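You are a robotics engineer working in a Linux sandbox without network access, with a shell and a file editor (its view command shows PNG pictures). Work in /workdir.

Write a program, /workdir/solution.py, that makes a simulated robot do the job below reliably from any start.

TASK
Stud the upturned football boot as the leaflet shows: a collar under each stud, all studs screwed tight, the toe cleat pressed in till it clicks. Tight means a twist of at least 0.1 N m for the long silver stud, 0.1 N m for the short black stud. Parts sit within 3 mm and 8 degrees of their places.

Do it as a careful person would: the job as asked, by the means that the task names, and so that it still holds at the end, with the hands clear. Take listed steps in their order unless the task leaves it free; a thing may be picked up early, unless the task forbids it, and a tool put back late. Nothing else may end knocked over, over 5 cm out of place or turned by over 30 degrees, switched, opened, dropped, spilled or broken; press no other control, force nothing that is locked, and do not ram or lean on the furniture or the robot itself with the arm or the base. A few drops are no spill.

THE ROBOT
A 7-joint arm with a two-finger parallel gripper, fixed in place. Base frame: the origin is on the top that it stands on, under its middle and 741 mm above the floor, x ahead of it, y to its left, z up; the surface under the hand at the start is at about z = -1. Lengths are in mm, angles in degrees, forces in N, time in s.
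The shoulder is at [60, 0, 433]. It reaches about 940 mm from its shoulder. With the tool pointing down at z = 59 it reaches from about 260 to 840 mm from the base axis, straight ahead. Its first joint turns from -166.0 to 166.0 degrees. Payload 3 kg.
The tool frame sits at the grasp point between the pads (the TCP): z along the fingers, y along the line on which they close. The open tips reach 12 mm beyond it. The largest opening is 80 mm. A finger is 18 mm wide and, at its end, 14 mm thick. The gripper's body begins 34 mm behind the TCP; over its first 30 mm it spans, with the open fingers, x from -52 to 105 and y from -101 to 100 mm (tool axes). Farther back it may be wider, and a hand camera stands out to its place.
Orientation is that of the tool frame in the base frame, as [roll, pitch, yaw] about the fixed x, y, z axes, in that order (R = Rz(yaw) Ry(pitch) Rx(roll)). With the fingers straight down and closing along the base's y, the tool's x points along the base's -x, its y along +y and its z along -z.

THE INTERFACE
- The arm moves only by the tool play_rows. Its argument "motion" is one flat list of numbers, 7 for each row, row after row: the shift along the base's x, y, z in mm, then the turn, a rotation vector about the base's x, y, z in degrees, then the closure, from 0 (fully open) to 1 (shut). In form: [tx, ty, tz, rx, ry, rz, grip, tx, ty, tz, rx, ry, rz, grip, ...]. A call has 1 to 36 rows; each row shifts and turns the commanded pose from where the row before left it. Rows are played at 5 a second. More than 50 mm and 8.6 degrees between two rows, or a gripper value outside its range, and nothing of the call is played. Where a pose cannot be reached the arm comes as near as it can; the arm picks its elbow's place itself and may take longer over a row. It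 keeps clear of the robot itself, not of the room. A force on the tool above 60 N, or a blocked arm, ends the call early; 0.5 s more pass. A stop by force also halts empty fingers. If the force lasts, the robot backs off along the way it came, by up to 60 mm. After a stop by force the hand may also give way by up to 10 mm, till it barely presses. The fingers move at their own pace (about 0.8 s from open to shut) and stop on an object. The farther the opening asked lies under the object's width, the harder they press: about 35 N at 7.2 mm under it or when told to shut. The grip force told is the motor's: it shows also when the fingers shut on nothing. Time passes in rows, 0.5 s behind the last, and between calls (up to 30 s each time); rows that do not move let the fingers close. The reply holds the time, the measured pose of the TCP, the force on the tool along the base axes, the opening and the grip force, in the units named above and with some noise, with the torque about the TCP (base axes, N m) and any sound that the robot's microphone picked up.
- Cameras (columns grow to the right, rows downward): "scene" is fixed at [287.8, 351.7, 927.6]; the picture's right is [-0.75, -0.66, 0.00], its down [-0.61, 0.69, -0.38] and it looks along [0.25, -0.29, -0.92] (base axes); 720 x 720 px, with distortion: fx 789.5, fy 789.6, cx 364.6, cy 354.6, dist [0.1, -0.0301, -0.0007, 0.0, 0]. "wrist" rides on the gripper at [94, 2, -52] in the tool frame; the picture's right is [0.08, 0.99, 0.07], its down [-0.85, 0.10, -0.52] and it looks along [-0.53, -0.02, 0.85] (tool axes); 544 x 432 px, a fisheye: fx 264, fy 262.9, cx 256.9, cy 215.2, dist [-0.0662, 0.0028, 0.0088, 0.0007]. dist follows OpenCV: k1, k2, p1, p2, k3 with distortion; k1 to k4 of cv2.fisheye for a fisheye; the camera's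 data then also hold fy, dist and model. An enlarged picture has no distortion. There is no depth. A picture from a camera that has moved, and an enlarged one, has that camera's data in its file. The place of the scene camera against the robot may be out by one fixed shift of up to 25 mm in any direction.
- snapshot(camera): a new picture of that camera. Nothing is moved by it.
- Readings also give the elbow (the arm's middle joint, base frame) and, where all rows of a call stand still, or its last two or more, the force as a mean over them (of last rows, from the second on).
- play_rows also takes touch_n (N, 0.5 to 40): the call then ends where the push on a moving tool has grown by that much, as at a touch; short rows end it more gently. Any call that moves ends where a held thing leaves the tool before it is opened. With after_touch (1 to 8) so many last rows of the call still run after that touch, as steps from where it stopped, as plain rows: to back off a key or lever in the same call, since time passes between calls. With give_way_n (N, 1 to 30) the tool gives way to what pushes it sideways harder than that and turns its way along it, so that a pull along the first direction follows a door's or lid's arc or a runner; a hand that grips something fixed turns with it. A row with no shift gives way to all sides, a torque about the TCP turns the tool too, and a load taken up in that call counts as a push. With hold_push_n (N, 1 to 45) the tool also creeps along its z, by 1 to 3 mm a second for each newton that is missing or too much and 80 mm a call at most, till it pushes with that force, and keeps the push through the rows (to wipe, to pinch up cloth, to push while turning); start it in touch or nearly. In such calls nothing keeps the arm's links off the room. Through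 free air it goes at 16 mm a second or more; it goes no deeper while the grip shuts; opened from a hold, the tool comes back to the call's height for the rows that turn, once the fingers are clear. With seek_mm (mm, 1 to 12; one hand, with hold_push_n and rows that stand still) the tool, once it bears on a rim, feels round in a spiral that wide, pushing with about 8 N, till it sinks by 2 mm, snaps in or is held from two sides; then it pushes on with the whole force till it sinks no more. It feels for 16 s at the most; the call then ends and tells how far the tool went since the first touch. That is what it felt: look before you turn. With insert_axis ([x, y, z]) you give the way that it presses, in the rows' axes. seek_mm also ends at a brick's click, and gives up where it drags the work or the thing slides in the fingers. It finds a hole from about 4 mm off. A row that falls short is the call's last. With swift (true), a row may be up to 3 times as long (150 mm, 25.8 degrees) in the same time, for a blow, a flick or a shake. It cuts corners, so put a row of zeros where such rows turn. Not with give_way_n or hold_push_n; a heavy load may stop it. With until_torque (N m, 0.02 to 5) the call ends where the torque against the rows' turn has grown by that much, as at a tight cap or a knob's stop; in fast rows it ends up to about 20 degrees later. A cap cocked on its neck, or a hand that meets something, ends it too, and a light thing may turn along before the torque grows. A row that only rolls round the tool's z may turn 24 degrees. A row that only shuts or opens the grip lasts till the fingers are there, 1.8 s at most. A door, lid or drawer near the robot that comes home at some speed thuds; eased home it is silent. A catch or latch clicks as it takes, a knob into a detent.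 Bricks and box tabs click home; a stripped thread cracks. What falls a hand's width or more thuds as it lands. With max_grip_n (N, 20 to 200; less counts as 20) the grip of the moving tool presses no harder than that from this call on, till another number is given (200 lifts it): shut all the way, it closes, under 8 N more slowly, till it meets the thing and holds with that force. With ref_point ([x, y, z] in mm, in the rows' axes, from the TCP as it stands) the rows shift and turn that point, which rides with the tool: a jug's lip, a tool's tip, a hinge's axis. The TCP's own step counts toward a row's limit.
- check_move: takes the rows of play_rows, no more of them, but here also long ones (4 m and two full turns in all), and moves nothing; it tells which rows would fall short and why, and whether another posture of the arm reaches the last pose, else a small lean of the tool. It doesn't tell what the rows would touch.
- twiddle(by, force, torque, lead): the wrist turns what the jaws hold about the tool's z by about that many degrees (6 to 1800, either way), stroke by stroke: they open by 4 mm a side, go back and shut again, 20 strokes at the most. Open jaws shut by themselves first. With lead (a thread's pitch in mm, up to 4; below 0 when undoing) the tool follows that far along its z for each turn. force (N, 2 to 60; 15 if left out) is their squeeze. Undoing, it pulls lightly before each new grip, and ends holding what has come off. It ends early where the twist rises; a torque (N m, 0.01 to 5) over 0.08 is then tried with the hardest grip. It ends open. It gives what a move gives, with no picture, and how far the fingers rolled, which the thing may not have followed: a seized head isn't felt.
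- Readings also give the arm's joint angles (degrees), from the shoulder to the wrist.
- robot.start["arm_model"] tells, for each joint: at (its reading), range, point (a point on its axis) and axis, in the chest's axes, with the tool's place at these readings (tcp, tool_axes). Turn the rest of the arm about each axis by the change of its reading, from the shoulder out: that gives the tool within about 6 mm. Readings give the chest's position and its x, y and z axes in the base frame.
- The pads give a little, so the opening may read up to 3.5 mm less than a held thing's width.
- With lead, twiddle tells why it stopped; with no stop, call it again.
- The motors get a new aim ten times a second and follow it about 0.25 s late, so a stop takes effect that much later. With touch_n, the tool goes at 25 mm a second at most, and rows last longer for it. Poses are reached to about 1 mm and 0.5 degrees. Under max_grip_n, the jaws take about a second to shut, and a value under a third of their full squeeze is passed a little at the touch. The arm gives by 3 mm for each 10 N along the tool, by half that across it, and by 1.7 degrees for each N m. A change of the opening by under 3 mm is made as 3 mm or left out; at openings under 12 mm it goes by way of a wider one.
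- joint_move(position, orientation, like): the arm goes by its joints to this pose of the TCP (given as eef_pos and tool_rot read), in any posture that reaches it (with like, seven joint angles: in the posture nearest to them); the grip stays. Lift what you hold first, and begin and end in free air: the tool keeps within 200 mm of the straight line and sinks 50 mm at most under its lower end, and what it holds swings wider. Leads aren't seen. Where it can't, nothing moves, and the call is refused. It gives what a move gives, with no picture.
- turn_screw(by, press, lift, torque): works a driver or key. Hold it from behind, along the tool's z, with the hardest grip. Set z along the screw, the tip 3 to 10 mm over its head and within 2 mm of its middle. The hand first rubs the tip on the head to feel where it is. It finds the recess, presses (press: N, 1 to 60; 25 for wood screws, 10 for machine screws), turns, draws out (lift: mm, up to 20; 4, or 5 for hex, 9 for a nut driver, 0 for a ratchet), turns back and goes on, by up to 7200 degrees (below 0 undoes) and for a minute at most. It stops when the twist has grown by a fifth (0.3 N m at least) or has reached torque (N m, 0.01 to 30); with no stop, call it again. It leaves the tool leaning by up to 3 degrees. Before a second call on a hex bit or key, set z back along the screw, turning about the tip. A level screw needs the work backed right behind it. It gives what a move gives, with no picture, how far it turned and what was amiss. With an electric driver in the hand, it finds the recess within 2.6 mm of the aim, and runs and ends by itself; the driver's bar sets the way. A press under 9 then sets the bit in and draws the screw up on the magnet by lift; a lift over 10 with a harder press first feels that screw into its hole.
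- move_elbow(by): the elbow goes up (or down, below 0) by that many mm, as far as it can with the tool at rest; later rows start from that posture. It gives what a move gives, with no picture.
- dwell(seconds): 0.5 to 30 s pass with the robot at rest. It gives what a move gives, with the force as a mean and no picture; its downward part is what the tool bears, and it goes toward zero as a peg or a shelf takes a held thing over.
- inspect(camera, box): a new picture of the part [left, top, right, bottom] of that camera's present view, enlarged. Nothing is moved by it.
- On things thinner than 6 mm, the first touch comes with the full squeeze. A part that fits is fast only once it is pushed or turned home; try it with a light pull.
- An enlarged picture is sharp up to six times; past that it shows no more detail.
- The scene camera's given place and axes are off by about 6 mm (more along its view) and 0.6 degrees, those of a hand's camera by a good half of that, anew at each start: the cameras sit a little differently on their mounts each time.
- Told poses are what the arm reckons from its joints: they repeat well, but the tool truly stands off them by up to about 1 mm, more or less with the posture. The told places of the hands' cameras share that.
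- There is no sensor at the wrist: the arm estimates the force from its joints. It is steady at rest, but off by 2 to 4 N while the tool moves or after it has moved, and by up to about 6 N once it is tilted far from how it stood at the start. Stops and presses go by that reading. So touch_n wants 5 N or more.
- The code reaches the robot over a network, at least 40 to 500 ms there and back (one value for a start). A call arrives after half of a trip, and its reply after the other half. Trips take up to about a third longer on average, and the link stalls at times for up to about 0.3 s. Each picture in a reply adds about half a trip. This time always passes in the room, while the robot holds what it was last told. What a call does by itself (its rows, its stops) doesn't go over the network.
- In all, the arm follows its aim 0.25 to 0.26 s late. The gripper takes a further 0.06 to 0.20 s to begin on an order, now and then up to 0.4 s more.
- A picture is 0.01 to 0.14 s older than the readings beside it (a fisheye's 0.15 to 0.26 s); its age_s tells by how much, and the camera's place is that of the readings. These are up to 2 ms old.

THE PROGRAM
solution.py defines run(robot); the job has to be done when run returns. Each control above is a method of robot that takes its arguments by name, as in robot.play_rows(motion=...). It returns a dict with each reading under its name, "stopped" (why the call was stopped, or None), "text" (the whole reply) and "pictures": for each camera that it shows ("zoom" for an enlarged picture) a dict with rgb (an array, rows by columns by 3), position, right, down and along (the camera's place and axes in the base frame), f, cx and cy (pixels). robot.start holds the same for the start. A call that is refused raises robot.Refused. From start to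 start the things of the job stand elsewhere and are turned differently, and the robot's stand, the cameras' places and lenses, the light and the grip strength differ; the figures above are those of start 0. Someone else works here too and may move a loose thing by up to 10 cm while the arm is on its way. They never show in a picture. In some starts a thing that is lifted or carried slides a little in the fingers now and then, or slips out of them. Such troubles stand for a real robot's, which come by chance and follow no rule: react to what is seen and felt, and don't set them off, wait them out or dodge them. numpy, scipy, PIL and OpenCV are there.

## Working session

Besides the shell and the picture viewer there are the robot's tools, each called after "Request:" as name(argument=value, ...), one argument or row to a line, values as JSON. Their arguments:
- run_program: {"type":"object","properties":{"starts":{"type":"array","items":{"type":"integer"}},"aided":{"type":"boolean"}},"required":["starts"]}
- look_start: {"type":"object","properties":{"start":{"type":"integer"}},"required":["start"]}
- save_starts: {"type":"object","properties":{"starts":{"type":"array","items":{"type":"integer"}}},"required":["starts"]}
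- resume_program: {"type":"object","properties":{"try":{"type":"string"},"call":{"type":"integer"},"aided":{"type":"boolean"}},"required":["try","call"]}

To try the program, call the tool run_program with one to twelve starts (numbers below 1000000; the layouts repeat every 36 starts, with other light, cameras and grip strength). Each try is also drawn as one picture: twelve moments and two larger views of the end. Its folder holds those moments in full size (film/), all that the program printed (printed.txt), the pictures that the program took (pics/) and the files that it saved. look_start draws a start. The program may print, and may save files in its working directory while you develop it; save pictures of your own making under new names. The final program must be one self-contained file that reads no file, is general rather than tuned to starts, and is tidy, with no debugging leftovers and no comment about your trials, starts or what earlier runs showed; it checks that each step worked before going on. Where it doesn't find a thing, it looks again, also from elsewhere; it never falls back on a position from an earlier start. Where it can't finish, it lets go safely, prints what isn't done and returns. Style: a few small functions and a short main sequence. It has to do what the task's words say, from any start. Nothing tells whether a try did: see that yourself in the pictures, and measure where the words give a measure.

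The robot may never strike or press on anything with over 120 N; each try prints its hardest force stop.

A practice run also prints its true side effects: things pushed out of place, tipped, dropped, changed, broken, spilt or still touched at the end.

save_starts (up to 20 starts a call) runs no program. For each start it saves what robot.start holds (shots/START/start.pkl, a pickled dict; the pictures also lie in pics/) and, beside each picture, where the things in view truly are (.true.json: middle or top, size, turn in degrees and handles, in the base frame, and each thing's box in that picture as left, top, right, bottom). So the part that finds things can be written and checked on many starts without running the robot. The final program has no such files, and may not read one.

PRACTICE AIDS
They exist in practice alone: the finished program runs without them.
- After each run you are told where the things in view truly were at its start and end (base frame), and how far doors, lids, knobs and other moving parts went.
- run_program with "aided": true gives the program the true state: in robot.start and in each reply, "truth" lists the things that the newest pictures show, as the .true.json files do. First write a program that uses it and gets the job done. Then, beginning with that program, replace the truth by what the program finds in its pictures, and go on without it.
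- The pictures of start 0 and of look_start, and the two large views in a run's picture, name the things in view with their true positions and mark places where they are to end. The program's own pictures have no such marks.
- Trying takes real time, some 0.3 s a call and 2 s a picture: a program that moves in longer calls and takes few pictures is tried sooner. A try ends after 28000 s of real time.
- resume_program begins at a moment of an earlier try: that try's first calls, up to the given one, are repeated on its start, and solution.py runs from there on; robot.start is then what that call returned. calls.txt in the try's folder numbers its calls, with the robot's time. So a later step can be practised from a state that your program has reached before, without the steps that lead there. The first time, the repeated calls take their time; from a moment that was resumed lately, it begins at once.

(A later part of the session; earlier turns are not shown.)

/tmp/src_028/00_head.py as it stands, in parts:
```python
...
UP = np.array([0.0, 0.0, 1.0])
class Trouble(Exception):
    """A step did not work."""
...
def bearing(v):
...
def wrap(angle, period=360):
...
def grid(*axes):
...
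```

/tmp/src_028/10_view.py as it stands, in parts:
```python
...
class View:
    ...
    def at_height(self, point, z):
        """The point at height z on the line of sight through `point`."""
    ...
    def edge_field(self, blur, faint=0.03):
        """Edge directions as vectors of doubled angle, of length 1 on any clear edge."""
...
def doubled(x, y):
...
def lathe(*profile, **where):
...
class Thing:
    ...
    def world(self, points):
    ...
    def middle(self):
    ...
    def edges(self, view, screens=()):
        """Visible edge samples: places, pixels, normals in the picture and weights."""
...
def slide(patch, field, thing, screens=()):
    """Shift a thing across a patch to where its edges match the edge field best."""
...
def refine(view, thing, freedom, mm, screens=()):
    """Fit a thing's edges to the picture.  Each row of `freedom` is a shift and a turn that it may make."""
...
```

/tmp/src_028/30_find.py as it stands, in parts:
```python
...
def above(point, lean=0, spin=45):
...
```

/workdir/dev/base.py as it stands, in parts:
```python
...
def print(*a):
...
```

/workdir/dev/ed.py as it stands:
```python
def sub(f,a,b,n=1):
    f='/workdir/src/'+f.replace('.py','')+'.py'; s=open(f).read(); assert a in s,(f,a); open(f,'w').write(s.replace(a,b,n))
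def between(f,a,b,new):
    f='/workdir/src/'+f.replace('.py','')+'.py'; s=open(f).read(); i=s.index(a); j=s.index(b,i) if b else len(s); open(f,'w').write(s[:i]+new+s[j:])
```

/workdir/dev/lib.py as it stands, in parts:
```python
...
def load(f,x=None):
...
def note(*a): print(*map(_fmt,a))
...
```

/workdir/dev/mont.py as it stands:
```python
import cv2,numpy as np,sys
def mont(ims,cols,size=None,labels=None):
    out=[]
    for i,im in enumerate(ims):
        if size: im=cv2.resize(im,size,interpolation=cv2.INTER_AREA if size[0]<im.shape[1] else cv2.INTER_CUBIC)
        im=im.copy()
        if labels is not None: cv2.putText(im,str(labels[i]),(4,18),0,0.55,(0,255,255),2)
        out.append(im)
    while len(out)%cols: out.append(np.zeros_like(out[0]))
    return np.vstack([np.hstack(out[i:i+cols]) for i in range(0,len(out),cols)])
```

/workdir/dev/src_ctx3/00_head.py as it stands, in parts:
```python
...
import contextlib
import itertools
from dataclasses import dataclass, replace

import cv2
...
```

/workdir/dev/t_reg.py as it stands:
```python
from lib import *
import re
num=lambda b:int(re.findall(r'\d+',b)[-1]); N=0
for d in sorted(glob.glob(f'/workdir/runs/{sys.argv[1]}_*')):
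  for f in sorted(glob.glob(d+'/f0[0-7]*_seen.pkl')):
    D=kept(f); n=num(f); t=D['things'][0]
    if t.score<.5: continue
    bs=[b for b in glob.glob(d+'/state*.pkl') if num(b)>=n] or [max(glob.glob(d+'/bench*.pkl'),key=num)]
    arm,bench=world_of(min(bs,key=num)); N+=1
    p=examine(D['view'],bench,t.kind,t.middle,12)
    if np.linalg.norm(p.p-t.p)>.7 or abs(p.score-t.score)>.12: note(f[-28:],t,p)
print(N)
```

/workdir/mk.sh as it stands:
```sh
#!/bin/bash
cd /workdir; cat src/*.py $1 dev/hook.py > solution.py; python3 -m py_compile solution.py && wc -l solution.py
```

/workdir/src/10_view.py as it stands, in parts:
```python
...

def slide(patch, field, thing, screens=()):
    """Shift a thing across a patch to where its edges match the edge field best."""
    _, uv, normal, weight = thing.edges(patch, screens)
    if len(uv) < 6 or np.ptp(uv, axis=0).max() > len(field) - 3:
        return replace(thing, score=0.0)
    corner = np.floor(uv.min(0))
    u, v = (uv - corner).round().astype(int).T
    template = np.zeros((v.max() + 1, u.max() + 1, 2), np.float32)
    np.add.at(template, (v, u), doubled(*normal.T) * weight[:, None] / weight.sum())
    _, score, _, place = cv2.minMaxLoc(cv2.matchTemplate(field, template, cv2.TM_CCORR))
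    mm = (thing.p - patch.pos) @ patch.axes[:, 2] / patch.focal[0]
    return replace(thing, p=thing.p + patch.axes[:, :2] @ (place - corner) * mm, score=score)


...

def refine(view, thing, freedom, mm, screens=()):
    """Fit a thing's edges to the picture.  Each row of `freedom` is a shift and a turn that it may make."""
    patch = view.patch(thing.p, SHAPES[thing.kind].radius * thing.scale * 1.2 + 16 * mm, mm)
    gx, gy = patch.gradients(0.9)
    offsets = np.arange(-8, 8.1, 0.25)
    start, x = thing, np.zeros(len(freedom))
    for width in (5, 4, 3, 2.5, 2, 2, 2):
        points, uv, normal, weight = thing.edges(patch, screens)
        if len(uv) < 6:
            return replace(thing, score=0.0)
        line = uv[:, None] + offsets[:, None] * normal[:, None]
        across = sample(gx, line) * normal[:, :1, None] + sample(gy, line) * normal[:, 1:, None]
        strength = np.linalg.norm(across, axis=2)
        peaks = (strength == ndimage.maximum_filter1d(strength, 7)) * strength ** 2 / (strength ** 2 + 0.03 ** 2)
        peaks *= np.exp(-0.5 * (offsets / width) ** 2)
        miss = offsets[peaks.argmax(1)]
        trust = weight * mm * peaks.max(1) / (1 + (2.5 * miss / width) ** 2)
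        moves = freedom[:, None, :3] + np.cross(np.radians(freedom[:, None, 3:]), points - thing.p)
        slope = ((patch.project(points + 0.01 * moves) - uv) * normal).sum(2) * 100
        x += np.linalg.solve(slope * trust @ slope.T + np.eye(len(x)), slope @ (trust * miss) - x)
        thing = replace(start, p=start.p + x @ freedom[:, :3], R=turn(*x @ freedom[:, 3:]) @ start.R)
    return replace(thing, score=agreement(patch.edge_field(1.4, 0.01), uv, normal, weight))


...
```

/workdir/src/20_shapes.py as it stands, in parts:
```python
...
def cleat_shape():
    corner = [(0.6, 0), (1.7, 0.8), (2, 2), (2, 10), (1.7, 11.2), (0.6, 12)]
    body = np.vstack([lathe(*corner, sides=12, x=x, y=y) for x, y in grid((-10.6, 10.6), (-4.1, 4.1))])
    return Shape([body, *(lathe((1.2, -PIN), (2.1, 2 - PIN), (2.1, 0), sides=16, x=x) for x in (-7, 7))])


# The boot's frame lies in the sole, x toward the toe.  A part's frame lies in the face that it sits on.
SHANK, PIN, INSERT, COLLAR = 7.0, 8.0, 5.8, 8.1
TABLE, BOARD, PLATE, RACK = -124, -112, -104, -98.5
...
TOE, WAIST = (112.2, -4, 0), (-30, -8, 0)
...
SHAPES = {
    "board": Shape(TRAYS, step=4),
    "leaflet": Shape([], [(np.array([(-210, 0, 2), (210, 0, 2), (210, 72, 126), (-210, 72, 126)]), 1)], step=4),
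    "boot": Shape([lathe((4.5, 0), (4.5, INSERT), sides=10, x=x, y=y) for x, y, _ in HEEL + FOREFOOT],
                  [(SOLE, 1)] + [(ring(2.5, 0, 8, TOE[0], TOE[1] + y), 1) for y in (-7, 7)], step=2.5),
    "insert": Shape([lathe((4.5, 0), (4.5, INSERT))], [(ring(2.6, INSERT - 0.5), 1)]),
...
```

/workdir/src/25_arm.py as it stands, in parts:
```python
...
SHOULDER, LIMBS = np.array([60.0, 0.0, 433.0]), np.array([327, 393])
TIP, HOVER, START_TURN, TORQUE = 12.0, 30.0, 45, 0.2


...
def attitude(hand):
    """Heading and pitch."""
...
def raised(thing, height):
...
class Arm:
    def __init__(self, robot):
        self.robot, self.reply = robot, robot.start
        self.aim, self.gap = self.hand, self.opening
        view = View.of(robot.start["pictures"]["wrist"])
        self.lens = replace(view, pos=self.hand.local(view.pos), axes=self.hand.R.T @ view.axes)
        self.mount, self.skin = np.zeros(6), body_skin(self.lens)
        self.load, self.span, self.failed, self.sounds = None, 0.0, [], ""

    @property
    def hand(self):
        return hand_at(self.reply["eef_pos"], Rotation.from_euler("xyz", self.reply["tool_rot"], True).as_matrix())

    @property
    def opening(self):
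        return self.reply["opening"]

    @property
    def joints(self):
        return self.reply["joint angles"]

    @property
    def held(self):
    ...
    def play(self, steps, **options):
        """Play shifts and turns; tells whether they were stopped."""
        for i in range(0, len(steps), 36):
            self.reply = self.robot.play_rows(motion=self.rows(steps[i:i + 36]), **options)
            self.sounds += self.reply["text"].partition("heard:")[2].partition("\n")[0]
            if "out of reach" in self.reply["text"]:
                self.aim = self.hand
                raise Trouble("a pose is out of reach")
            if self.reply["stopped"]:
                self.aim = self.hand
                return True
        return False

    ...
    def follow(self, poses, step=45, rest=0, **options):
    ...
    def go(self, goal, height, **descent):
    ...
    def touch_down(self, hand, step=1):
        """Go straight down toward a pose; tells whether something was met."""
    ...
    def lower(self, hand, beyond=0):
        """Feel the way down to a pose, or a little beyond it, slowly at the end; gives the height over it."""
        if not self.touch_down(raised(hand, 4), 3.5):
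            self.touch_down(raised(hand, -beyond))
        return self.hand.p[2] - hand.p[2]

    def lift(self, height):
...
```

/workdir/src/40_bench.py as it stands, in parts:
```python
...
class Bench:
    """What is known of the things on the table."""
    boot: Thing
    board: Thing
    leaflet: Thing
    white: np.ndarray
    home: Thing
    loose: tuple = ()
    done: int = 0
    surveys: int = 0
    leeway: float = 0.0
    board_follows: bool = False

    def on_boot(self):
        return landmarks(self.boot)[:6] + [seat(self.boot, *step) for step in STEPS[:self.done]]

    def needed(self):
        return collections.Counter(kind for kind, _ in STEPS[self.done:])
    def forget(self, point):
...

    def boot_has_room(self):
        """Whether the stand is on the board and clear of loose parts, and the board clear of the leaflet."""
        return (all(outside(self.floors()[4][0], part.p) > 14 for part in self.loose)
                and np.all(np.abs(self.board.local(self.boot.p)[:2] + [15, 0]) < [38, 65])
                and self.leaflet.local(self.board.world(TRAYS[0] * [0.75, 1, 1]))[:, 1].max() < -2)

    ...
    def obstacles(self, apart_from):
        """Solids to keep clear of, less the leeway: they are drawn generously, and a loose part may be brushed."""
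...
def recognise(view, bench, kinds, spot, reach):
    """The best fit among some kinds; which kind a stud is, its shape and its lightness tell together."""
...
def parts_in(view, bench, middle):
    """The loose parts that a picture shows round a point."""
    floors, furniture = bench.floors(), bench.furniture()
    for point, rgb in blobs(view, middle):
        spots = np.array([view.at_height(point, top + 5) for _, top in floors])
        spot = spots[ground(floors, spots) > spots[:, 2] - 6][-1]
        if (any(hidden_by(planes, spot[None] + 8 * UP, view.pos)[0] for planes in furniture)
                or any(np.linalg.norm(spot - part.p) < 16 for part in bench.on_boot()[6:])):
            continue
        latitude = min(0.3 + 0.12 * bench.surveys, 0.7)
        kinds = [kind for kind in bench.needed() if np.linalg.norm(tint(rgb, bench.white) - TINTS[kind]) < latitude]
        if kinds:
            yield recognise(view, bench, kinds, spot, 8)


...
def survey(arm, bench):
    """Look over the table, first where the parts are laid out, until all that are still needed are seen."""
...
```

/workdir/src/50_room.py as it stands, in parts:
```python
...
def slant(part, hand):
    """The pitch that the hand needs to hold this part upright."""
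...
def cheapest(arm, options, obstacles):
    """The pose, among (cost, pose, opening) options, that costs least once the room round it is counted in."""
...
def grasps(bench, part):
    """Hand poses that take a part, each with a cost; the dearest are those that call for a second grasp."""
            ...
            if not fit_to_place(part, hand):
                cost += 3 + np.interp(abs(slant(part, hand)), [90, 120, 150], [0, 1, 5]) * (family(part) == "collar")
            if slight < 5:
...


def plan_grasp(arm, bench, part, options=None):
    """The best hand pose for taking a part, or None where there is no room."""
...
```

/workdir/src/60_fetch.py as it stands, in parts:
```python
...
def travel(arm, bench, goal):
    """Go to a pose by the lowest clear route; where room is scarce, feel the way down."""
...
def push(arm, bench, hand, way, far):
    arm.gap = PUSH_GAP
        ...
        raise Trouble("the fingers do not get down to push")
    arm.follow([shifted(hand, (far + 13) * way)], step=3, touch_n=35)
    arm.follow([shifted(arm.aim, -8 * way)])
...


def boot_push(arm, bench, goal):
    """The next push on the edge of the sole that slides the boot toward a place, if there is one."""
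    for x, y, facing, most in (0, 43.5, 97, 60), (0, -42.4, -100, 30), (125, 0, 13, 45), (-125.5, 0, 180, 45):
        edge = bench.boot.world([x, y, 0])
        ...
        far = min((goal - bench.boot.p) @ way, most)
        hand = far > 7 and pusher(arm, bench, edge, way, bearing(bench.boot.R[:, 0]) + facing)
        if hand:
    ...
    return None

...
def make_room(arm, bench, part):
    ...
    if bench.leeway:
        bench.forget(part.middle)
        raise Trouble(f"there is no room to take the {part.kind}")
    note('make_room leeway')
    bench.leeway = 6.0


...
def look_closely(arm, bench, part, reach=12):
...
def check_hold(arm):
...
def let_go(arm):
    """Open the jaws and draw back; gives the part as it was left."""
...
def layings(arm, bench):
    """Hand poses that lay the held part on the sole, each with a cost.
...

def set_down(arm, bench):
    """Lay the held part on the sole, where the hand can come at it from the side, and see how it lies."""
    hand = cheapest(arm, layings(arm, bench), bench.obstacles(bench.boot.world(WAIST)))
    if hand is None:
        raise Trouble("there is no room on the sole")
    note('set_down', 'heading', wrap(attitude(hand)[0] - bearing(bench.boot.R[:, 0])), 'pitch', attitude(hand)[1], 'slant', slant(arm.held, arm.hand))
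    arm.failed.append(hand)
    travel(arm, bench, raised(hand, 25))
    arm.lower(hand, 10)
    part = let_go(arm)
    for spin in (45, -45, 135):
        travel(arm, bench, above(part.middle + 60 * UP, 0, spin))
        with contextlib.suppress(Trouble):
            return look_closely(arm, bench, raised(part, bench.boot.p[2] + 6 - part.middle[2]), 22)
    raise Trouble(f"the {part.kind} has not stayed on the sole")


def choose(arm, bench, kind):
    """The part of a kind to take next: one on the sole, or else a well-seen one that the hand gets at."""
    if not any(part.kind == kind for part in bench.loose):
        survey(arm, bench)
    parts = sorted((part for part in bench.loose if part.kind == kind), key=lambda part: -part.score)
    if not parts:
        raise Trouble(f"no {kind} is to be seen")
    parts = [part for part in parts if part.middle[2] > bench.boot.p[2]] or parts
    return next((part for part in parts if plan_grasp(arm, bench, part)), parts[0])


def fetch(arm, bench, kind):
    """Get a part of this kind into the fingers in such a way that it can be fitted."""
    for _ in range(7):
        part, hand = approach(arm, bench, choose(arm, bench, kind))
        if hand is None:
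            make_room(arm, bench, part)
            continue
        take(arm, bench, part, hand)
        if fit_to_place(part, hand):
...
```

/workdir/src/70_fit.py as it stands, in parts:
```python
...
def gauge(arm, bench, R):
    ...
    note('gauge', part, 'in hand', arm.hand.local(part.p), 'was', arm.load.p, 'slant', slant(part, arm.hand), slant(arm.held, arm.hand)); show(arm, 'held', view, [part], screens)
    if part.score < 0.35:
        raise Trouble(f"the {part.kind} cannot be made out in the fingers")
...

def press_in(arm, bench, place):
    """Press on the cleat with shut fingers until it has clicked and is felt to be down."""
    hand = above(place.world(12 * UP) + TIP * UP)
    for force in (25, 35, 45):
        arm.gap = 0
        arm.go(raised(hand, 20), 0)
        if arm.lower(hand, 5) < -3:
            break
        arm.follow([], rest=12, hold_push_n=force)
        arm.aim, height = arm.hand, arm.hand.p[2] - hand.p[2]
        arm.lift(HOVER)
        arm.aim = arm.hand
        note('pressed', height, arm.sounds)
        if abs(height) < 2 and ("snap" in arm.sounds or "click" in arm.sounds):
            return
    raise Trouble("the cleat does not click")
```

```bash
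cd /workdir/dev && cat > e9.py <<'EOF'
from ed import *
sub('20_shapes','''    corner = [(0.6, 0), (1.7, 0.8), (2, 2), (2, 10), (1.7, 11.2), (0.6, 12)]
    body = np.vstack([lathe(*corner, sides=12, x=x, y=y) for x, y in grid((-10.6, 10.6), (-4.1, 4.1))])''','''    corner = [(0.6, 0), (1.7, 0.8), (2, 2), (2, CLEAT - 2), (1.7, CLEAT - 0.8), (0.6, CLEAT)]
    body = np.vstack([lathe(*corner, sides=12, x=x, y=y) for x, y in grid((-11, 11), (-4, 4))])''')
sub('20_shapes','SHANK, PIN, INSERT, COLLAR = 7.0, 8.0, 5.8, 8.1','SHANK, PIN, INSERT, COLLAR, CLEAT = 7.0, 8.0, 5.8, 8.1, 11.6')
between('10_view','def slide(','def refine(','''def slide(patch, field, thing, reach=np.inf, screens=()):
    """Shift a thing across a patch to where its edges match the edge field best; a near match is preferred."""
    _, uv, normal, weight = thing.edges(patch, screens)
    if len(uv) < 6 or np.ptp(uv, axis=0).max() > len(field) - 3:
        return replace(thing, score=0.0)
    corner = np.floor(uv.min(0))
    u, v = (uv - corner).round().astype(int).T
    template = np.zeros((v.max() + 1, u.max() + 1, 2), np.float32)
    np.add.at(template, (v, u), doubled(*normal.T) * weight[:, None] / weight.sum())
    scores = cv2.matchTemplate(field, template, cv2.TM_CCORR)
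    mm = (thing.p - patch.pos) @ patch.axes[:, 2] / patch.focal[0]
    right, down = ((np.arange(count) - first) * mm for count, first in zip(scores.T.shape, corner))
    _, score, _, (u, v) = cv2.minMaxLoc(scores - 0.1 * (right ** 2 + down[:, None] ** 2) / reach ** 2)
    return replace(thing, p=thing.p + patch.axes @ [right[u], down[v], 0], score=score)


def match(view, guesses, reach, mm, screens=()):
    """Look for a thing within about `reach` of some guesses; gives them shifted, the best first."""
    radius = SHAPES[guesses[0].kind].radius * guesses[0].scale
    perspective = 1 + 0.4 * min(1, radius / np.linalg.norm(guesses[0].p - view.pos))
    patch = view.patch(guesses[0].p, radius * perspective + reach, mm)
    field = patch.edge_field(1.1)
    found = [(slide(patch, field, guess, reach, screens), guess.p[2]) for guess in guesses]
    return sorted((replace(t, p=view.at_height(t.p, z)) for t, z in found), key=lambda t: -t.score)


''')
sub('25_arm','''        if not self.touch_down(raised(hand, 4), 3.5):
            self.touch_down(raised(hand, -beyond))
''','''        self.touch_down(raised(hand, 4), 3.5)
        self.touch_down(raised(hand, -beyond))
''')
sub('40_bench','yield recognise(view, bench, kinds, spot, 8)','yield recognise(view, bench, kinds, spot, 14)')
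sub('40_bench','    loose: tuple = ()\n','    loose: tuple = ()\n    laid: Thing = None\n')
sub('50_room','cost += 3 + np','cost += 6 + np')
sub('60_fetch','(0, -42.4, -100, 30)','(0, -40, -100, 30)')
sub('60_fetch','(far + 13)','(far + 15)')
sub('60_fetch','far > 7 and','far > 9 and')
sub('60_fetch','''        bench.forget(part.middle)
        arm.lift(HOVER)
        check_hold(arm)
''','''        bench.forget(part.middle)
        arm.lift(HOVER)
        check_hold(arm)
        bench.laid = None
''')
between('60_fetch','def set_down(','def fetch(','''def set_down(arm, bench):
    """Lay the held part on the sole, where the hand can come at it from the side."""
    hand = cheapest(arm, layings(arm, bench), bench.obstacles(bench.boot.world(WAIST)))
    if hand is None:
        raise Trouble("there is no room on the sole")
    note('set_down', 'heading', wrap(attitude(hand)[0] - bearing(bench.boot.R[:, 0])), 'pitch', attitude(hand)[1], 'slant', slant(arm.held, arm.hand))
    arm.failed.append(hand)
    travel(arm, bench, raised(hand, 25))
    arm.lower(hand, 10)
    bench.laid = let_go(arm)


def look_on_sole(arm, bench):
    """See how the part lies that was laid on the sole, if it has stayed there."""
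    part = raised(bench.laid, bench.boot.p[2] + 6 - bench.laid.middle[2])
    for spin in (45, -45, 135):
        travel(arm, bench, above(part.middle + 60 * UP, 0, spin))
        with contextlib.suppress(Trouble):
            return look_closely(arm, bench, part, 22)
    return None


def choose(arm, bench, kind):
    """The part of a kind to take next: one on the sole, or else a well-seen one that the hand gets at."""
    if bench.laid and not any(map(bench.on_sole, bench.loose)):
        bench.laid = look_on_sole(arm, bench)
    if not any(part.kind == kind for part in bench.loose):
        survey(arm, bench)
    parts = sorted((part for part in bench.loose if part.kind == kind), key=lambda part: -part.score)
    if not parts:
        raise Trouble(f"no {kind} is to be seen")
    parts = list(filter(bench.on_sole, parts)) or parts
    return next((part for part in parts if plan_grasp(arm, bench, part)), parts[0])


''')
sub('40_bench','''    def boot_has_room(self):''','''    def on_sole(self, part):
        return part.middle[2] > self.boot.p[2]

    def boot_has_room(self):''')
sub('70_fit','if part.score < 0.35:','if part.score < 0.2:')
between('70_fit','def press_in(',None,'''def press_in(arm, bench, place):
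    """Press on the cleat with shut fingers, harder each time, until it has clicked and is felt to be down."""
    hand = above(place.world(CLEAT * UP) + TIP * UP)
    for force in (30, 42, 52):
        arm.gap = 0
        arm.go(raised(hand, 20), 0)
        if arm.lower(hand, 5) < -3:
            break
        arm.follow([raised(arm.aim, -GIVE * force)], step=1.5, rest=3)
        arm.aim, height = arm.hand, arm.hand.p[2] - hand.p[2]
        arm.lift(HOVER)
        arm.aim = arm.hand
        note('pressed', height, arm.sounds)
        if abs(height) < 2 and ("snap" in arm.sounds or "click" in arm.sounds):
            return
    raise Trouble("the cleat does not click")
''')
sub('25_arm','TIP, HOVER, START_TURN, TORQUE = 12.0, 30.0, 45, 0.2\n','TIP, HOVER, START_TURN = 12.0, 30.0, 45\nTORQUE, GIVE = 0.2, 0.3  # N m for a tight stud; mm that the arm gives for each newton\n')
EOF
python3 e9.py; cd ..; for s in 9 3 2; do awk '/===== press_in/{p=1} p' runs/029_start$s/log.txt | cut -c1-200 | head -24; done; grep -h "^offer cleat" runs/029_*/log.txt
```

```text
===== press_in cleat [112.20, -4, 0] 0
  #539 play12  t 1713.70 [628.7,259.7,154.3] [-179.9,0.1,-155.5] F [1.4,0.0,-0.7] Tz -0.01 o 0.00 q [38,38,-13,109,14,34,-9]
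  #540 play4  t 1715.10 [629.0,259.6,153.3] [-179.9,0.2,-155.3] F [1.5,0.4,0.4] Tz -0.02 o 0.00 q [37,38,-13,109,14,34,-9]
  #541 play5 {'touch_n': 6} t 1716.70 [628.3,260.0,137.0] [-179.9,0.2,-155.3] F [1.5,-0.6,1.4] Tz 0.01 o 0.00 q [37,40,-12,109,14,33,-10]
  #542 play10 {'touch_n': 6} t 1718.90 [628.8,260.2,133.1] [-179.9,0.2,-155.3] F [1.4,0.7,2.7] Tz 0.08 o 0.00 q [37,41,-12,108,15,32,-10] stopped in row 8: the force on the tool changed by as much as 
  #543 play12 {'hold_push_n': 25} t 1721.90 [629.3,260.6,132.8] [-179.9,0.3,-155.2] F [-6.7,-2.0,24.8] Tz 0.09 o 0.00 q [37,41,-12,108,15,32,-10]
  #544 play5  t 1723.70 [628.5,260.1,151.2] [179.7,-0.1,-155.3] F [1.6,-0.3,0.7] Tz -0.01 o 0.00 q [37,38,-12,109,14,34,-9]
pressed 0.11 
  #545 play3  t 1724.90 [629.1,259.3,152.9] [-179.9,0.2,-155.3] F [0.9,1.2,0.8] Tz -0.01 o 0.00 q [37,38,-13,109,14,34,-9]
  #546 play3  t 1726.10 [629.1,259.4,153.0] [-179.9,0.2,-155.3] F [0.9,1.1,0.8] Tz -0.02 o 0.00 q [37,38,-13,109,14,34,-9]
  #547 play5 {'touch_n': 6} t 1727.70 [629.0,259.6,137.3] [-179.9,0.2,-155.8] F [0.8,0.9,0.7] Tz 0.07 o 0.00 q [37,40,-12,109,14,33,-9]
  #548 play10 {'touch_n': 6} t 1729.60 [628.8,259.8,133.2] [-179.9,0.1,-155.8] F [0.9,0.6,0.4] Tz 0.08 o 0.00 q [36,40,-12,108,14,32,-9] stopped in row 7: the force on the tool changed by as much as w
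  #549 play12 {'hold_push_n': 35} t 1732.60 [630.9,261.2,132.6] [-179.9,0.7,-155.8] F [-7.2,-3.7,33.4] Tz 0.06 o 0.00 q [36,41,-12,108,14,32,-9]
  #550 play5  t 1734.30 [628.2,259.3,144.8] [-179.9,-0.2,-155.8] F [1.3,0.5,0.0] Tz -0.01 o 0.00 q [36,39,-12,109,13,34,-8] heard: snap
pressed -0.09  snap
  #551 play12  t 1737.40 [523.5,259.5,310.2] [179.8,0.0,-150.7] F [2.1,-1.2,0.9] Tz -0.11 o 0.00 q [42,7,-13,130,2,44,-2]
  #552 play3  t 1738.60 [523.9,259.4,310.1] [179.8,0.0,-150.7] F [2.2,-1.2,0.9] Tz -0.11 o 0.00 q [42,7,-13,130,3,44,-2]
real 3083.98 cpu 237.45
===== press_in cleat [112.20, -4, 0] 0
  #612 play13  t 1958.70 [659.7,214.4,159.1] [179.7,0.0,-160.3] F [-0.7,1.4,1.3] Tz -0.11 o 0.00 q [23,38,-4,107,4,35,-3]
  #613 play4  t 1960.10 [659.5,214.7,157.0] [179.7,0.0,-160.3] F [-1.5,0.4,1.0] Tz -0.05 o 0.00 q [23,38,-4,107,4,35,-3]
  #614 play5 {'touch_n': 6} t 1961.80 [659.7,214.2,140.8] [179.7,0.0,-160.3] F [-0.2,1.1,1.7] Tz -0.04 o 0.00 q [23,40,-3,106,4,34,-3]
  #615 play10 {'touch_n': 6} t 1964.20 [660.0,215.2,137.0] [-179.8,0.0,-160.3] F [0.1,0.0,0.9] Tz 0.05 o 0.00 q [23,41,-4,106,4,34,-2] stopped in row 9: the force on the tool changed by as much as was
  #616 play12 {'hold_push_n': 25} t 1967.30 [660.8,215.3,136.8] [-179.9,0.2,-160.3] F [-8.8,-2.2,24.2] Tz 0.06 o 0.00 q [23,41,-4,106,4,33,-3]
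  #617 play5  t 1969.00 [659.4,214.8,154.9] [-179.8,0.1,-160.3] F [-0.9,1.5,-1.0] Tz -0.17 o 0.00 q [23,38,-4,107,4,35,-2]
pressed 0.08 
  #618 play3  t 1970.20 [659.8,214.5,156.8] [-179.8,0.1,-160.3] F [-1.4,1.2,-1.5] Tz -0.23 o 0.00 q [23,38,-4,107,4,35,-2]
  #619 play3  t 1971.50 [659.9,214.5,156.8] [-179.8,0.1,-160.3] F [-1.5,1.2,-1.6] Tz -0.23 o 0.00 q [23,38,-4,107,4,35,-2]
  #620 play5 {'touch_n': 6} t 1973.10 [659.4,215.2,140.1] [179.9,-0.3,-160.3] F [-0.6,0.2,1.7] Tz 0.00 o 0.00 q [23,40,-3,106,4,34,-3]
  #621 play9 {'touch_n': 6} t 1975.40 [660.0,215.4,137.3] [179.9,-0.3,-160.3] F [-1.0,0.0,1.6] Tz -0.02 o 0.00 q [23,41,-3,106,4,34,-3] stopped in row 8: the force on the tool changed by as much as wa
  #622 play12 {'hold_push_n': 35} t 1978.50 [660.7,215.8,136.4] [179.8,0.0,-160.3] F [-13.9,-4.6,35.8] Tz 0.01 o 0.00 q [23,41,-3,106,4,34,-3]
  #623 play5  t 1980.10 [659.6,214.9,149.8] [179.9,-0.1,-160.3] F [-0.5,0.8,1.2] Tz -0.20 o 0.00 q [23,39,-3,106,4,35,-2]
pressed -0.32 
  #624 play4  t 1981.60 [658.8,215.2,157.0] [179.9,-0.1,-160.3] F [0.5,0.8,-0.3] Tz -0.20 o 0.00 q [23,38,-3,107,4,35,-2]
  #625 play3  t 1982.80 [658.8,215.2,157.0] [179.9,-0.1,-160.3] F [0.6,0.7,-0.2] Tz -0.22 o 0.00 q [23,38,-3,107,4,35,-2]
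  #626 play5 {'touch_n': 6} t 1984.50 [659.0,215.7,140.9] [179.9,-0.1,-160.3] F [-0.1,1.2,1.1] Tz 0.01 o 0.00 q [23,40,-3,106,4,34,-2]
  #627 play10 {'touch_n': 6} t 1986.40 [659.1,215.2,137.1] [179.9,-0.2,-160.3] F [-0.6,1.2,2.7] Tz 0.11 o 0.00 q [23,41,-3,106,4,34,-2] stopped in row 6: the force on the tool changed by as much as wa
  #628 play12 {'hold_push_n': 45} t 1989.50 [659.9,215.7,135.6] [-180.0,0.1,-160.3] F [-19.4,-6.6,46.5] Tz 0.05 o 0.00 q [23,41,-3,106,4,33,-2] heard: snap
  #629 play5  t 1991.10 [659.4,215.5,144.7] [179.9,0.0,-160.3] F [-1.5,1.0,-1.1] Tz -0.17 o 0.00 q [23,40,-3,106,4,34,-2]
pressed -1.12  snap
  #630 play12  t 1994.20 [549.5,222.5,313.4] [180.0,0.2,-155.3] F [0.0,-1.0,0.4] Tz -0.11 o 0.00 q [26,7,-1,128,0,44,0]
  #631 play3  t 1995.50 [549.7,222.4,313.3] [180.0,0.1,-155.4] F [-0.1,-1.0,0.4] Tz -0.09 o 0.00 q [26,7,-1,128,0,44,0]
===== press_in cleat [112.20, -4, 0] 0
  #518 play22  t 1902.90 [430.4,27.2,167.1] [-179.7,-0.1,-175.9] F [2.4,-1.7,-1.2] Tz 0.23 o 0.00 q [17,8,-11,160,6,12,-4]
  #519 play3  t 1904.30 [430.5,27.2,167.1] [-179.7,-0.1,-175.8] F [2.4,-1.7,-1.3] Tz 0.22 o 0.00 q [17,8,-11,160,6,12,-4]
  #520 play5 {'touch_n': 6} t 1906.10 [430.2,27.4,150.9] [-179.7,-0.1,-175.8] F [3.9,1.5,-1.0] Tz 0.12 o 0.00 q [15,12,-8,160,10,9,-7]
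  #521 play9 {'touch_n': 6} t 1907.90 [430.2,27.5,148.0] [179.8,0.1,-175.8] F [2.0,1.8,1.6] Tz 0.12 o 0.00 q [14,13,-7,160,11,8,-8] stopped in row 5: the force on the tool changed by as much as was as
  #522 play12 {'hold_push_n': 25} t 1911.10 [430.7,27.4,147.7] [179.8,0.2,-175.8] F [-4.7,0.7,24.7] Tz 0.00 o 0.00 q [13,13,-6,159,12,8,-9]
  #523 play5  t 1913.00 [429.6,27.7,168.6] [179.8,0.1,-175.8] F [3.0,0.8,0.2] Tz 0.02 o 0.00 q [16,8,-10,160,8,12,-5]
pressed 0.33 
  #524 play2  t 1914.20 [429.5,27.7,168.6] [179.8,0.1,-175.8] F [3.1,0.8,0.2] Tz 0.01 o 0.00 q [16,8,-10,160,8,12,-5]
  #525 play4  t 1915.80 [430.5,26.6,167.3] [-179.7,-0.1,-175.8] F [2.4,-0.4,-1.5] Tz -0.06 o 0.00 q [17,8,-11,160,6,12,-4]
  #526 play5 {'touch_n': 6} t 1917.80 [430.9,27.0,151.4] [-179.7,-0.1,-175.8] F [1.2,1.5,0.0] Tz 0.12 o 0.00 q [15,12,-8,160,9,9,-6]
  #527 play10 {'touch_n': 6} t 1919.80 [430.8,27.4,147.9] [-179.7,-0.1,-175.8] F [1.7,0.5,1.1] Tz -0.07 o 0.00 q [14,13,-8,159,10,8,-7] stopped in row 6: the force on the tool changed by as much as wa
  #528 play12 {'hold_push_n': 35} t 1923.10 [430.4,27.1,146.3] [-180.0,0.1,-175.7] F [-7.0,0.6,35.2] Tz -0.20 o 0.00 q [13,13,-6,159,11,8,-8] heard: snap
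  #529 play5  t 1924.20 [430.8,26.8,146.6] [-179.9,-0.1,-175.8] F [3.8,1.0,-1.0] Tz 0.11 o 0.00 q [14,13,-7,159,10,8,-7] stops so far: 1, the hardest at 60 N stopped in row 2: the force on the tool pa
pressed -1.07  snap
  #530 play12  t 1927.70 [516.8,105.1,322.8] [-179.8,0.0,-167.1] F [2.7,1.1,0.2] Tz 0.24 o 0.00 q [22,-4,-9,141,-1,43,1] stops so far: 1, the hardest at 60 N
  #531 play3  t 1929.10 [516.8,104.9,322.9] [-179.9,0.0,-167.2] F [2.6,1.0,0.3] Tz 0.23 o 0.00 q [22,-4,-9,141,-1,43,1] stops so far: 1, the hardest at 60 N
real 3000.97 cpu 152.42
offer cleat 0 before [ 0.04 -0.25 10.81] after [-0.13  0.04  0.71] sunk 7.78
offer cleat 0 before [ 0.33 -0.03  9.31] after [-0.37  0.04  0.8 ] sunk 7.07
offer cleat 0 before [-0.03 -0.14 10.74] after [-0.03 -0.14 10.64] sunk -2.44
offer cleat 0.80 before [ 0.77  0.25 10.64] after [ 0.87  0.35 10.44] sunk -2.24
offer cleat -0.80 before [-1.    0.09 10.75] after [-1.03  0.19 10.74] sunk -2.54
offer cleat 0 before [-0.02 -0.45  9.51] after [-0.12 -0.25  8.31] sunk -0.11
offer cleat 0.80 before [ 0.58  0.15 10.51] after [ 1.01 -0.31  1.02] sunk 7.18
offer cleat 0 before [0.25 0.2  9.62] after [0.24 0.34 0.82] sunk 7.43
offer cleat 0 before [-0.06 -0.23  9.99] after [-0.27 -0.29  0.39] sunk 7.16
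offer cleat 0 before [-0.27  0.24  8.95] after [0.23 0.15 1.15] sunk 6.67
offer cleat 0 before [-0.2  -0.15 10.3 ] after [-0.04  0.04  0.71] sunk 7.54
offer cleat 0 before [-0.11 -0.08  9.21] after [0.12 0.2  0.91] sunk 7.57
offer cleat 0 before [0.17 0.05 9.3 ] after [-0.01 -0.17  0.4 ] sunk 7.37
offer cleat 0 before [0.32 0.16 8.78] after [-0.27  0.39  0.58] sunk 6.94
```

```bash
cd /workdir/dev && cat > e9.py <<'EOF'
from ed import *
between('70_fit','def press_in(',None,'''def press_in(arm, bench, place):
    """Press on the cleat with shut fingers, harder and harder, until it has clicked and is felt to be down."""
    hand = above(place.world(CLEAT * UP) + TIP * UP)
    arm.gap = 0
    arm.go(raised(hand, 20), 0)
    height = arm.lower(hand, 5)
    for _ in range(16):
        if arm.clicked or height < -3 or arm.push > PRESS or arm.play([[0, 0, -1, 0, 0, 0]] * 2 + [[0] * 6] * 3):
            break
        height = arm.hand.p[2] - hand.p[2]
    arm.lift(2 * HOVER)
    arm.aim = arm.hand
    note('pressed', height, arm.clicked)
    if not arm.clicked or abs(height) > 2:
        raise Trouble("the cleat does not click")
''')
sub('25_arm','TORQUE, GIVE = 0.2, 0.3  # N m for a tight stud; mm that the arm gives for each newton','TORQUE, PRESS = 0.2, 48  # N m on a stud, N on the cleat')
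sub('25_arm','self.failed, self.sounds = None, 0.0, [], ""','self.failed, self.clicked = None, 0.0, [], False')
sub('25_arm','''            self.sounds += self.reply["text"].partition("heard:")[2].partition("\\n")[0]
''','''            self.clicked |= bool(re.search("heard:.*(snap|click)", self.reply["text"]))
''')
sub('00_head','import itertools\n','import itertools\nimport re\n')
sub('25_arm','''    @property
    def joints(self):''','''    @property
    def push(self):
        return self.reply["wrist_force"][2]

    @property
    def joints(self):''')
EOF
python3 e9.py; cd ..; cat runs/02[6-9]_*/log.txt | grep -o "heard: [a-z, ]*" | sort | uniq -c; cd dev; export OMP_NUM_THREADS=1; python3 t_ex.py ../runs/029_start7/f0135_seen.pkl ../runs/029_start7/f0143_seen.pkl ../runs/029_start7/f0457_seen.pkl; (timeout 560 python3 t_reg.py 029 > /tmp/reg.txt 2>&1); cat /tmp/reg.txt
```

```text
     13 heard: snap
      2 heard: snap stopped in row 
      1 heard: snap stops so far
      1 heard: thud
      2 heard: thud stopped in row 
runs/029_start7/f0135_seen.pkl <silver stud [237.32 317.43 138.53] yaw -107.4 tilt 92.1 s 1.0780 sc 0.56> 0.64
runs/029_start7/f0143_seen.pkl <silver stud [217.55 333.51 146.35] yaw -85.9 tilt 180.0 s 1.0780 sc 0.39> 0.62
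runs/029_start7/f0457_seen.pkl <silver stud [229.72 315.29 138.28] yaw 74.5 tilt 90.4 s 1.0780 sc 0.31> 0.78
ns/029_start2/f0497_seen.pkl <cleat [612.86 317.74  21.46] yaw 136.8 tilt 0.0 s 1.0309 sc 0.96> <cleat [612.9  317.69  21.46] yaw -43.3 tilt 0.0 s 1.0309 sc 0.73>
ns/029_start4/f0563_seen.pkl <cleat [277.52 584.87  29.46] yaw -2.6 tilt 57.6 s 0.9879 sc 0.60> <cleat [280.31 585.6   19.59] yaw -6.9 tilt 0.0 s 0.9879 sc 0.99>
ns/029_start4/f0586_seen.pkl <cleat [282.41 407.65 129.33] yaw 169.3 tilt 89.2 s 0.9879 sc 0.58> <cleat [274.39 409.94 127.84] yaw -22.7 tilt 63.3 s 0.9879 sc 0.59>
ns/029_start6/f0503_seen.pkl <cleat [299.31 156.61  24.73] yaw 94.8 tilt 0.0 s 1.0606 sc 0.96> <cleat [299.27 157.06  24.73] yaw 94.6 tilt 0.0 s 1.0606 sc 0.81>
ns/029_start7/f0156_seen.pkl <silver stud [309.71 -25.35  17.7 ] yaw 102.2 tilt 91.4 s 1.0780 sc 0.60> <silver stud [310.15 -24.24  17.6 ] yaw 97.4 tilt 90.8 s 1.0780 sc 0.67>
ns/029_start9/f0337_seen.pkl <black stud [696.01 261.96  16.73] yaw 28.6 tilt 0.0 s 0.9408 sc 0.79> <black stud [696.1  261.4   16.73] yaw 40.2 tilt 0.0 s 0.9408 sc 0.61>
170
```

```bash
cd /workdir/dev && cat t_cl.py; echo ----; cat t_cl2.py; python3 - <<'EOF'
from lib import *
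for s in (2,6,4,9):
    T=json.load(open(glob.glob(f'/workdir/shots/{s}/pics/*scene.true.json')[0]))
    print(s,[ (t['name'],t.get('size')) for t in (T['things'] if isinstance(T,dict) else T) if 'cleat' in t['name']])
EOF
```

```text
from lib import *
import re
num=lambda b:int(re.findall(r'\d+',b)[-1]); ims=[]
for d in sorted(glob.glob(f'/workdir/runs/02[89]_*')):
  for f in sorted(glob.glob(d+'/f0[4-7]*_seen.pkl')):
    D=kept(f); n=num(f); t=D['things'][0]
    if t.kind!='cleat': continue
    arm,bench=world_of(max(glob.glob(d+'/state*.pkl'),key=num))
    p=examine(D['view'],bench,t.kind,bench.board.world(SLOTS[-1]+4*UP),12)
    note(f[-24:],t.score,p.score,p.tilt,wrap(bearing(p.R[:,0])-bearing(bench.board.R[:,0])-90,180),bench.board.local(p.p)); ims.append(draw(D['view'],[p],18,240,below(p.p[2]),mid=p.middle)); break
cv2.imwrite('/workdir/view/a.png',mont(ims,6,None,['']*len(ims)))
----
from lib import *
import re
num=lambda b:int(re.findall(r'\d+',b)[-1]); data=[]
for d in sorted(glob.glob(f'/workdir/runs/02[89]_*')):
  for f in sorted(glob.glob(d+'/f0[4-7]*_seen.pkl')):
    D=kept(f); n=num(f); t=D['things'][0]
    if t.kind!='cleat': continue
    arm,bench=world_of(max(glob.glob(d+'/state*.pkl'),key=num))
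    data.append((D['view'],examine(D['view'],bench,t.kind,bench.board.world(SLOTS[-1]+4*UP),12))); break
def shape(L,W,H,r,z0=0):
    a=np.radians([15,55,90]); c=[(r*np.sin(t),z0+r-r*np.cos(t)) for t in a]; c+= [(x,H+z0-z) for x,z in c[::-1]]
    body=np.vstack([lathe(*c,sides=12,x=x,y=y) for x,y in grid((r-L/2,L/2-r),(r-W/2,W/2-r))])
    return Shape([body, *(lathe((1.2, -PIN), (2.1, 2 - PIN), (2.1, 0), sides=16, x=x) for x in (-7, 7))])
def ev():
    return np.array([refine(v,refine(v,p,freedom([2,2,0],[0,0,8]),.2,below(p.p[2])),freedom([2,2,0],[0,0,8]),.07,below(p.p[2])).score for v,p in data])
print('now',ev().mean())
for P in [(26,12,11.4,1.6),(26,12,11.3,2),(26,12,11.6,2.2),(26,12,11.5,2.3),(26,12,11.2,1.5),(26,12,11,1.5),(26,12,11,2,.5),(26,12,11.5,2,.3),(26,12,11.3,2,.3),(26,12,12,2,.8),(25.8,12,11.5,2),(26,12.15,11.5,2),(26,11.85,11.5,2)]:
    SHAPES['cleat']=shape(*P); s=ev(); print(P,s.mean().round(3),np.sort(s)[:5])
2 [('white toe cleat', [12.0, 27.0, 21.0])]
6 [('white toe cleat', [13.0, 28.0, 21.0])]
4 [('white toe cleat', [12.0, 26.0, 20.0])]
9 [('white toe cleat', [11.0, 24.0, 19.0])]
```

```bash
cd /workdir/dev && export OMP_NUM_THREADS=1; python3 t_cl.py
```

```text
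8_start11/f0598_seen.pkl 0.97 0.91 0.00 -0.10 [-211.44  -85.83  -98.5 ]
8_start12/f0637_seen.pkl 0.66 0.99 0.00 2.25 [-211.55  -85.94  -98.5 ]
8_start17/f0610_seen.pkl 0.91 0.98 0.00 0.04 [-210.84  -85.27  -98.5 ]
8_start20/f0587_seen.pkl 0.99 0.98 0.00 -0.10 [-211.26  -84.51  -98.5 ]
8_start22/f0602_seen.pkl 0.73 0.74 0.00 0.62 [-208.1   -83.92  -98.5 ]
8_start29/f0565_seen.pkl 0.54 0.98 0.00 -0.58 [-210.42  -85.34  -98.5 ]
8_start31/f0581_seen.pkl 0.81 0.99 0.00 5.38 [-211.08  -85.25  -98.5 ]
8_start33/f0514_seen.pkl 0.64 0.84 0.00 3.76 [-208.99  -84.23  -98.5 ]
29_start1/f0595_seen.pkl 0.41 0.89 0.00 0.17 [-208.69  -84.07  -98.5 ]
9_start12/f0601_seen.pkl 0.94 0.93 0.00 2.19 [-211.39  -85.51  -98.5 ]
9_start17/f0591_seen.pkl 0.78 0.86 0.00 -0.58 [-217.88  -84.14  -98.5 ]
29_start2/f0497_seen.pkl 0.96 0.92 0.00 2.41 [-210.81  -85.    -98.5 ]
9_start21/f0552_seen.pkl 0.98 0.98 0.00 -1.13 [-211.37  -85.62  -98.5 ]
29_start3/f0589_seen.pkl 0.82 0.89 0.00 -1.71 [-208.29  -85.75  -98.5 ]
29_start4/f0563_seen.pkl 0.60 0.99 0.00 -0.02 [-211.03  -85.8   -98.5 ]
29_start5/f0580_seen.pkl 0.98 0.99 0.00 4.19 [-207.61  -94.25  -98.5 ]
29_start6/f0503_seen.pkl 0.96 0.88 0.00 -0.28 [-210.2   -83.14  -98.5 ]
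29_start8/f0555_seen.pkl 0.94 0.94 0.00 0.05 [-211.39  -84.44  -98.5 ]
29_start9/f0516_seen.pkl 0.78 0.77 0.00 0.22 [-208.98  -81.67  -98.5 ]
```

View /workdir/view/a.png

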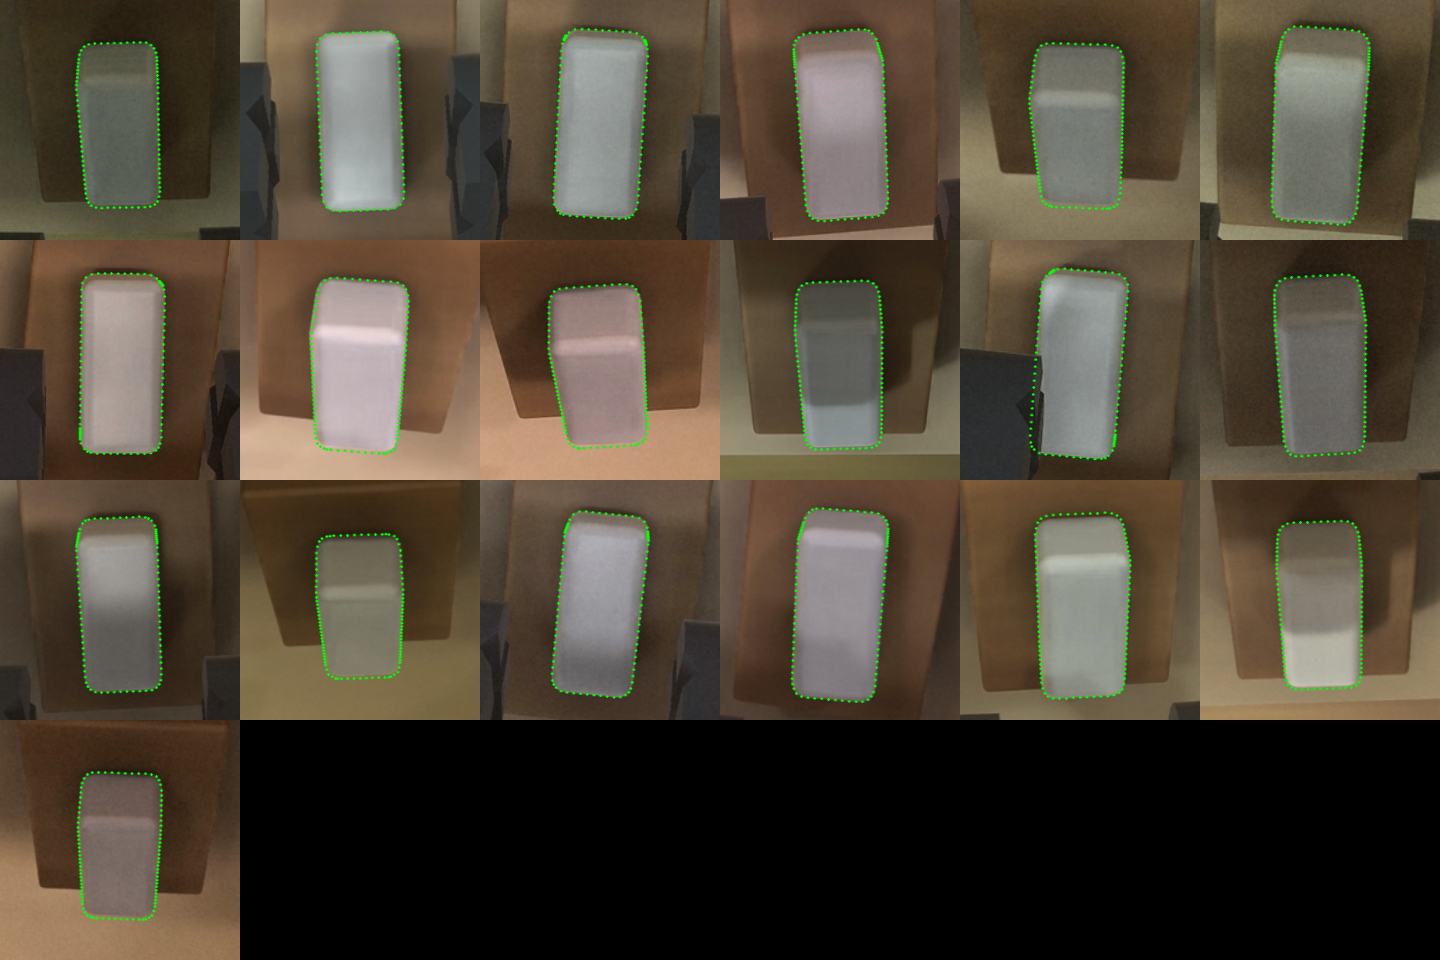

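```bash
cd /workdir && ./mk.sh && cd dev && export OMP_NUM_THREADS=1; (timeout 500 python3 t_sur.py ../runs/029_start{7,9,12,17} > /tmp/s1.txt 2>&1 &) ; timeout 500 python3 t_sur.py ../runs/029_start{3,21,8,4} 2>&1 | cut -c1-200; sleep 20; cut -c1-200 /tmp/s1.txt
```

```text
1492 solution.py
9_start3 sil 0.57 t0 l-0.14; sil 0.65 t0 l-0.16; bla 0.82 t0 l-0.70; bla 0.83 t0 l-0.75; bla 0.86 t0 l-0.53; bla 0.87 t0 l-0.60 MISSED []
_start21 XXcle 0.57 t56 l-0.15; sil 0.62 t0 l-0.00; sil 0.66 t0 l0.10; bla 0.85 t0 l-0.35; bla 0.88 t0 l-0.43; bla 0.89 t0 l-0.66; bla 0.89 t0 l-0.56 MISSED []
9_start8 sil 0.63 t0 l-0.10; sil 0.66 t0 l-0.01; bla 0.78 t0 l-0.44; bla 0.81 t0 l-0.53; bla 0.84 t0 l-0.54; bla 0.88 t0 l-0.69 MISSED []
9_start4 sil 0.71 t0 l0.01; sil 0.74 t0 l0.04; bla 0.88 t0 l-0.74; bla 0.90 t0 l-0.57; bla 0.90 t0 l-0.68; bla 0.90 t0 l-0.78; XXblu 0.98 t0 l-0.44; XXora 0.98 t0 l-0.42 MISSED []
9_start7 sil 0.47 t91 l-0.42; XXcle 0.48 t47 l-0.15; bla 0.48 t60 l-0.89; bla 0.48 t0 l-0.80; bla 0.52 t180 l-0.74; sil 0.61 t85 l-0.28; bla 0.65 t98 l-0.81 MISSED []
9_start9 sil 0.51 t0 l-0.10; sil 0.67 t0 l0.06; bla 0.82 t0 l-0.73; bla 0.83 t0 l-0.75; bla 0.86 t0 l-0.56; bla 0.87 t0 l-0.74 MISSED []
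_start12 XXblu 0.51 t59 l-0.40; sil 0.68 t0 l0.06; sil 0.72 t0 l-0.24; bla 0.88 t0 l-0.43; bla 0.90 t0 l-0.70; bla 0.91 t0 l-0.63; bla 0.91 t0 l-0.75 MISSED []
_start17 XXblu 0.48 t61 l-0.38; sil 0.70 t0 l0.07; sil 0.73 t0 l0.08; bla 0.88 t0 l-0.42; bla 0.90 t0 l-0.67; bla 0.91 t0 l-0.74; bla 0.93 t0 l-0.56 MISSED []
```

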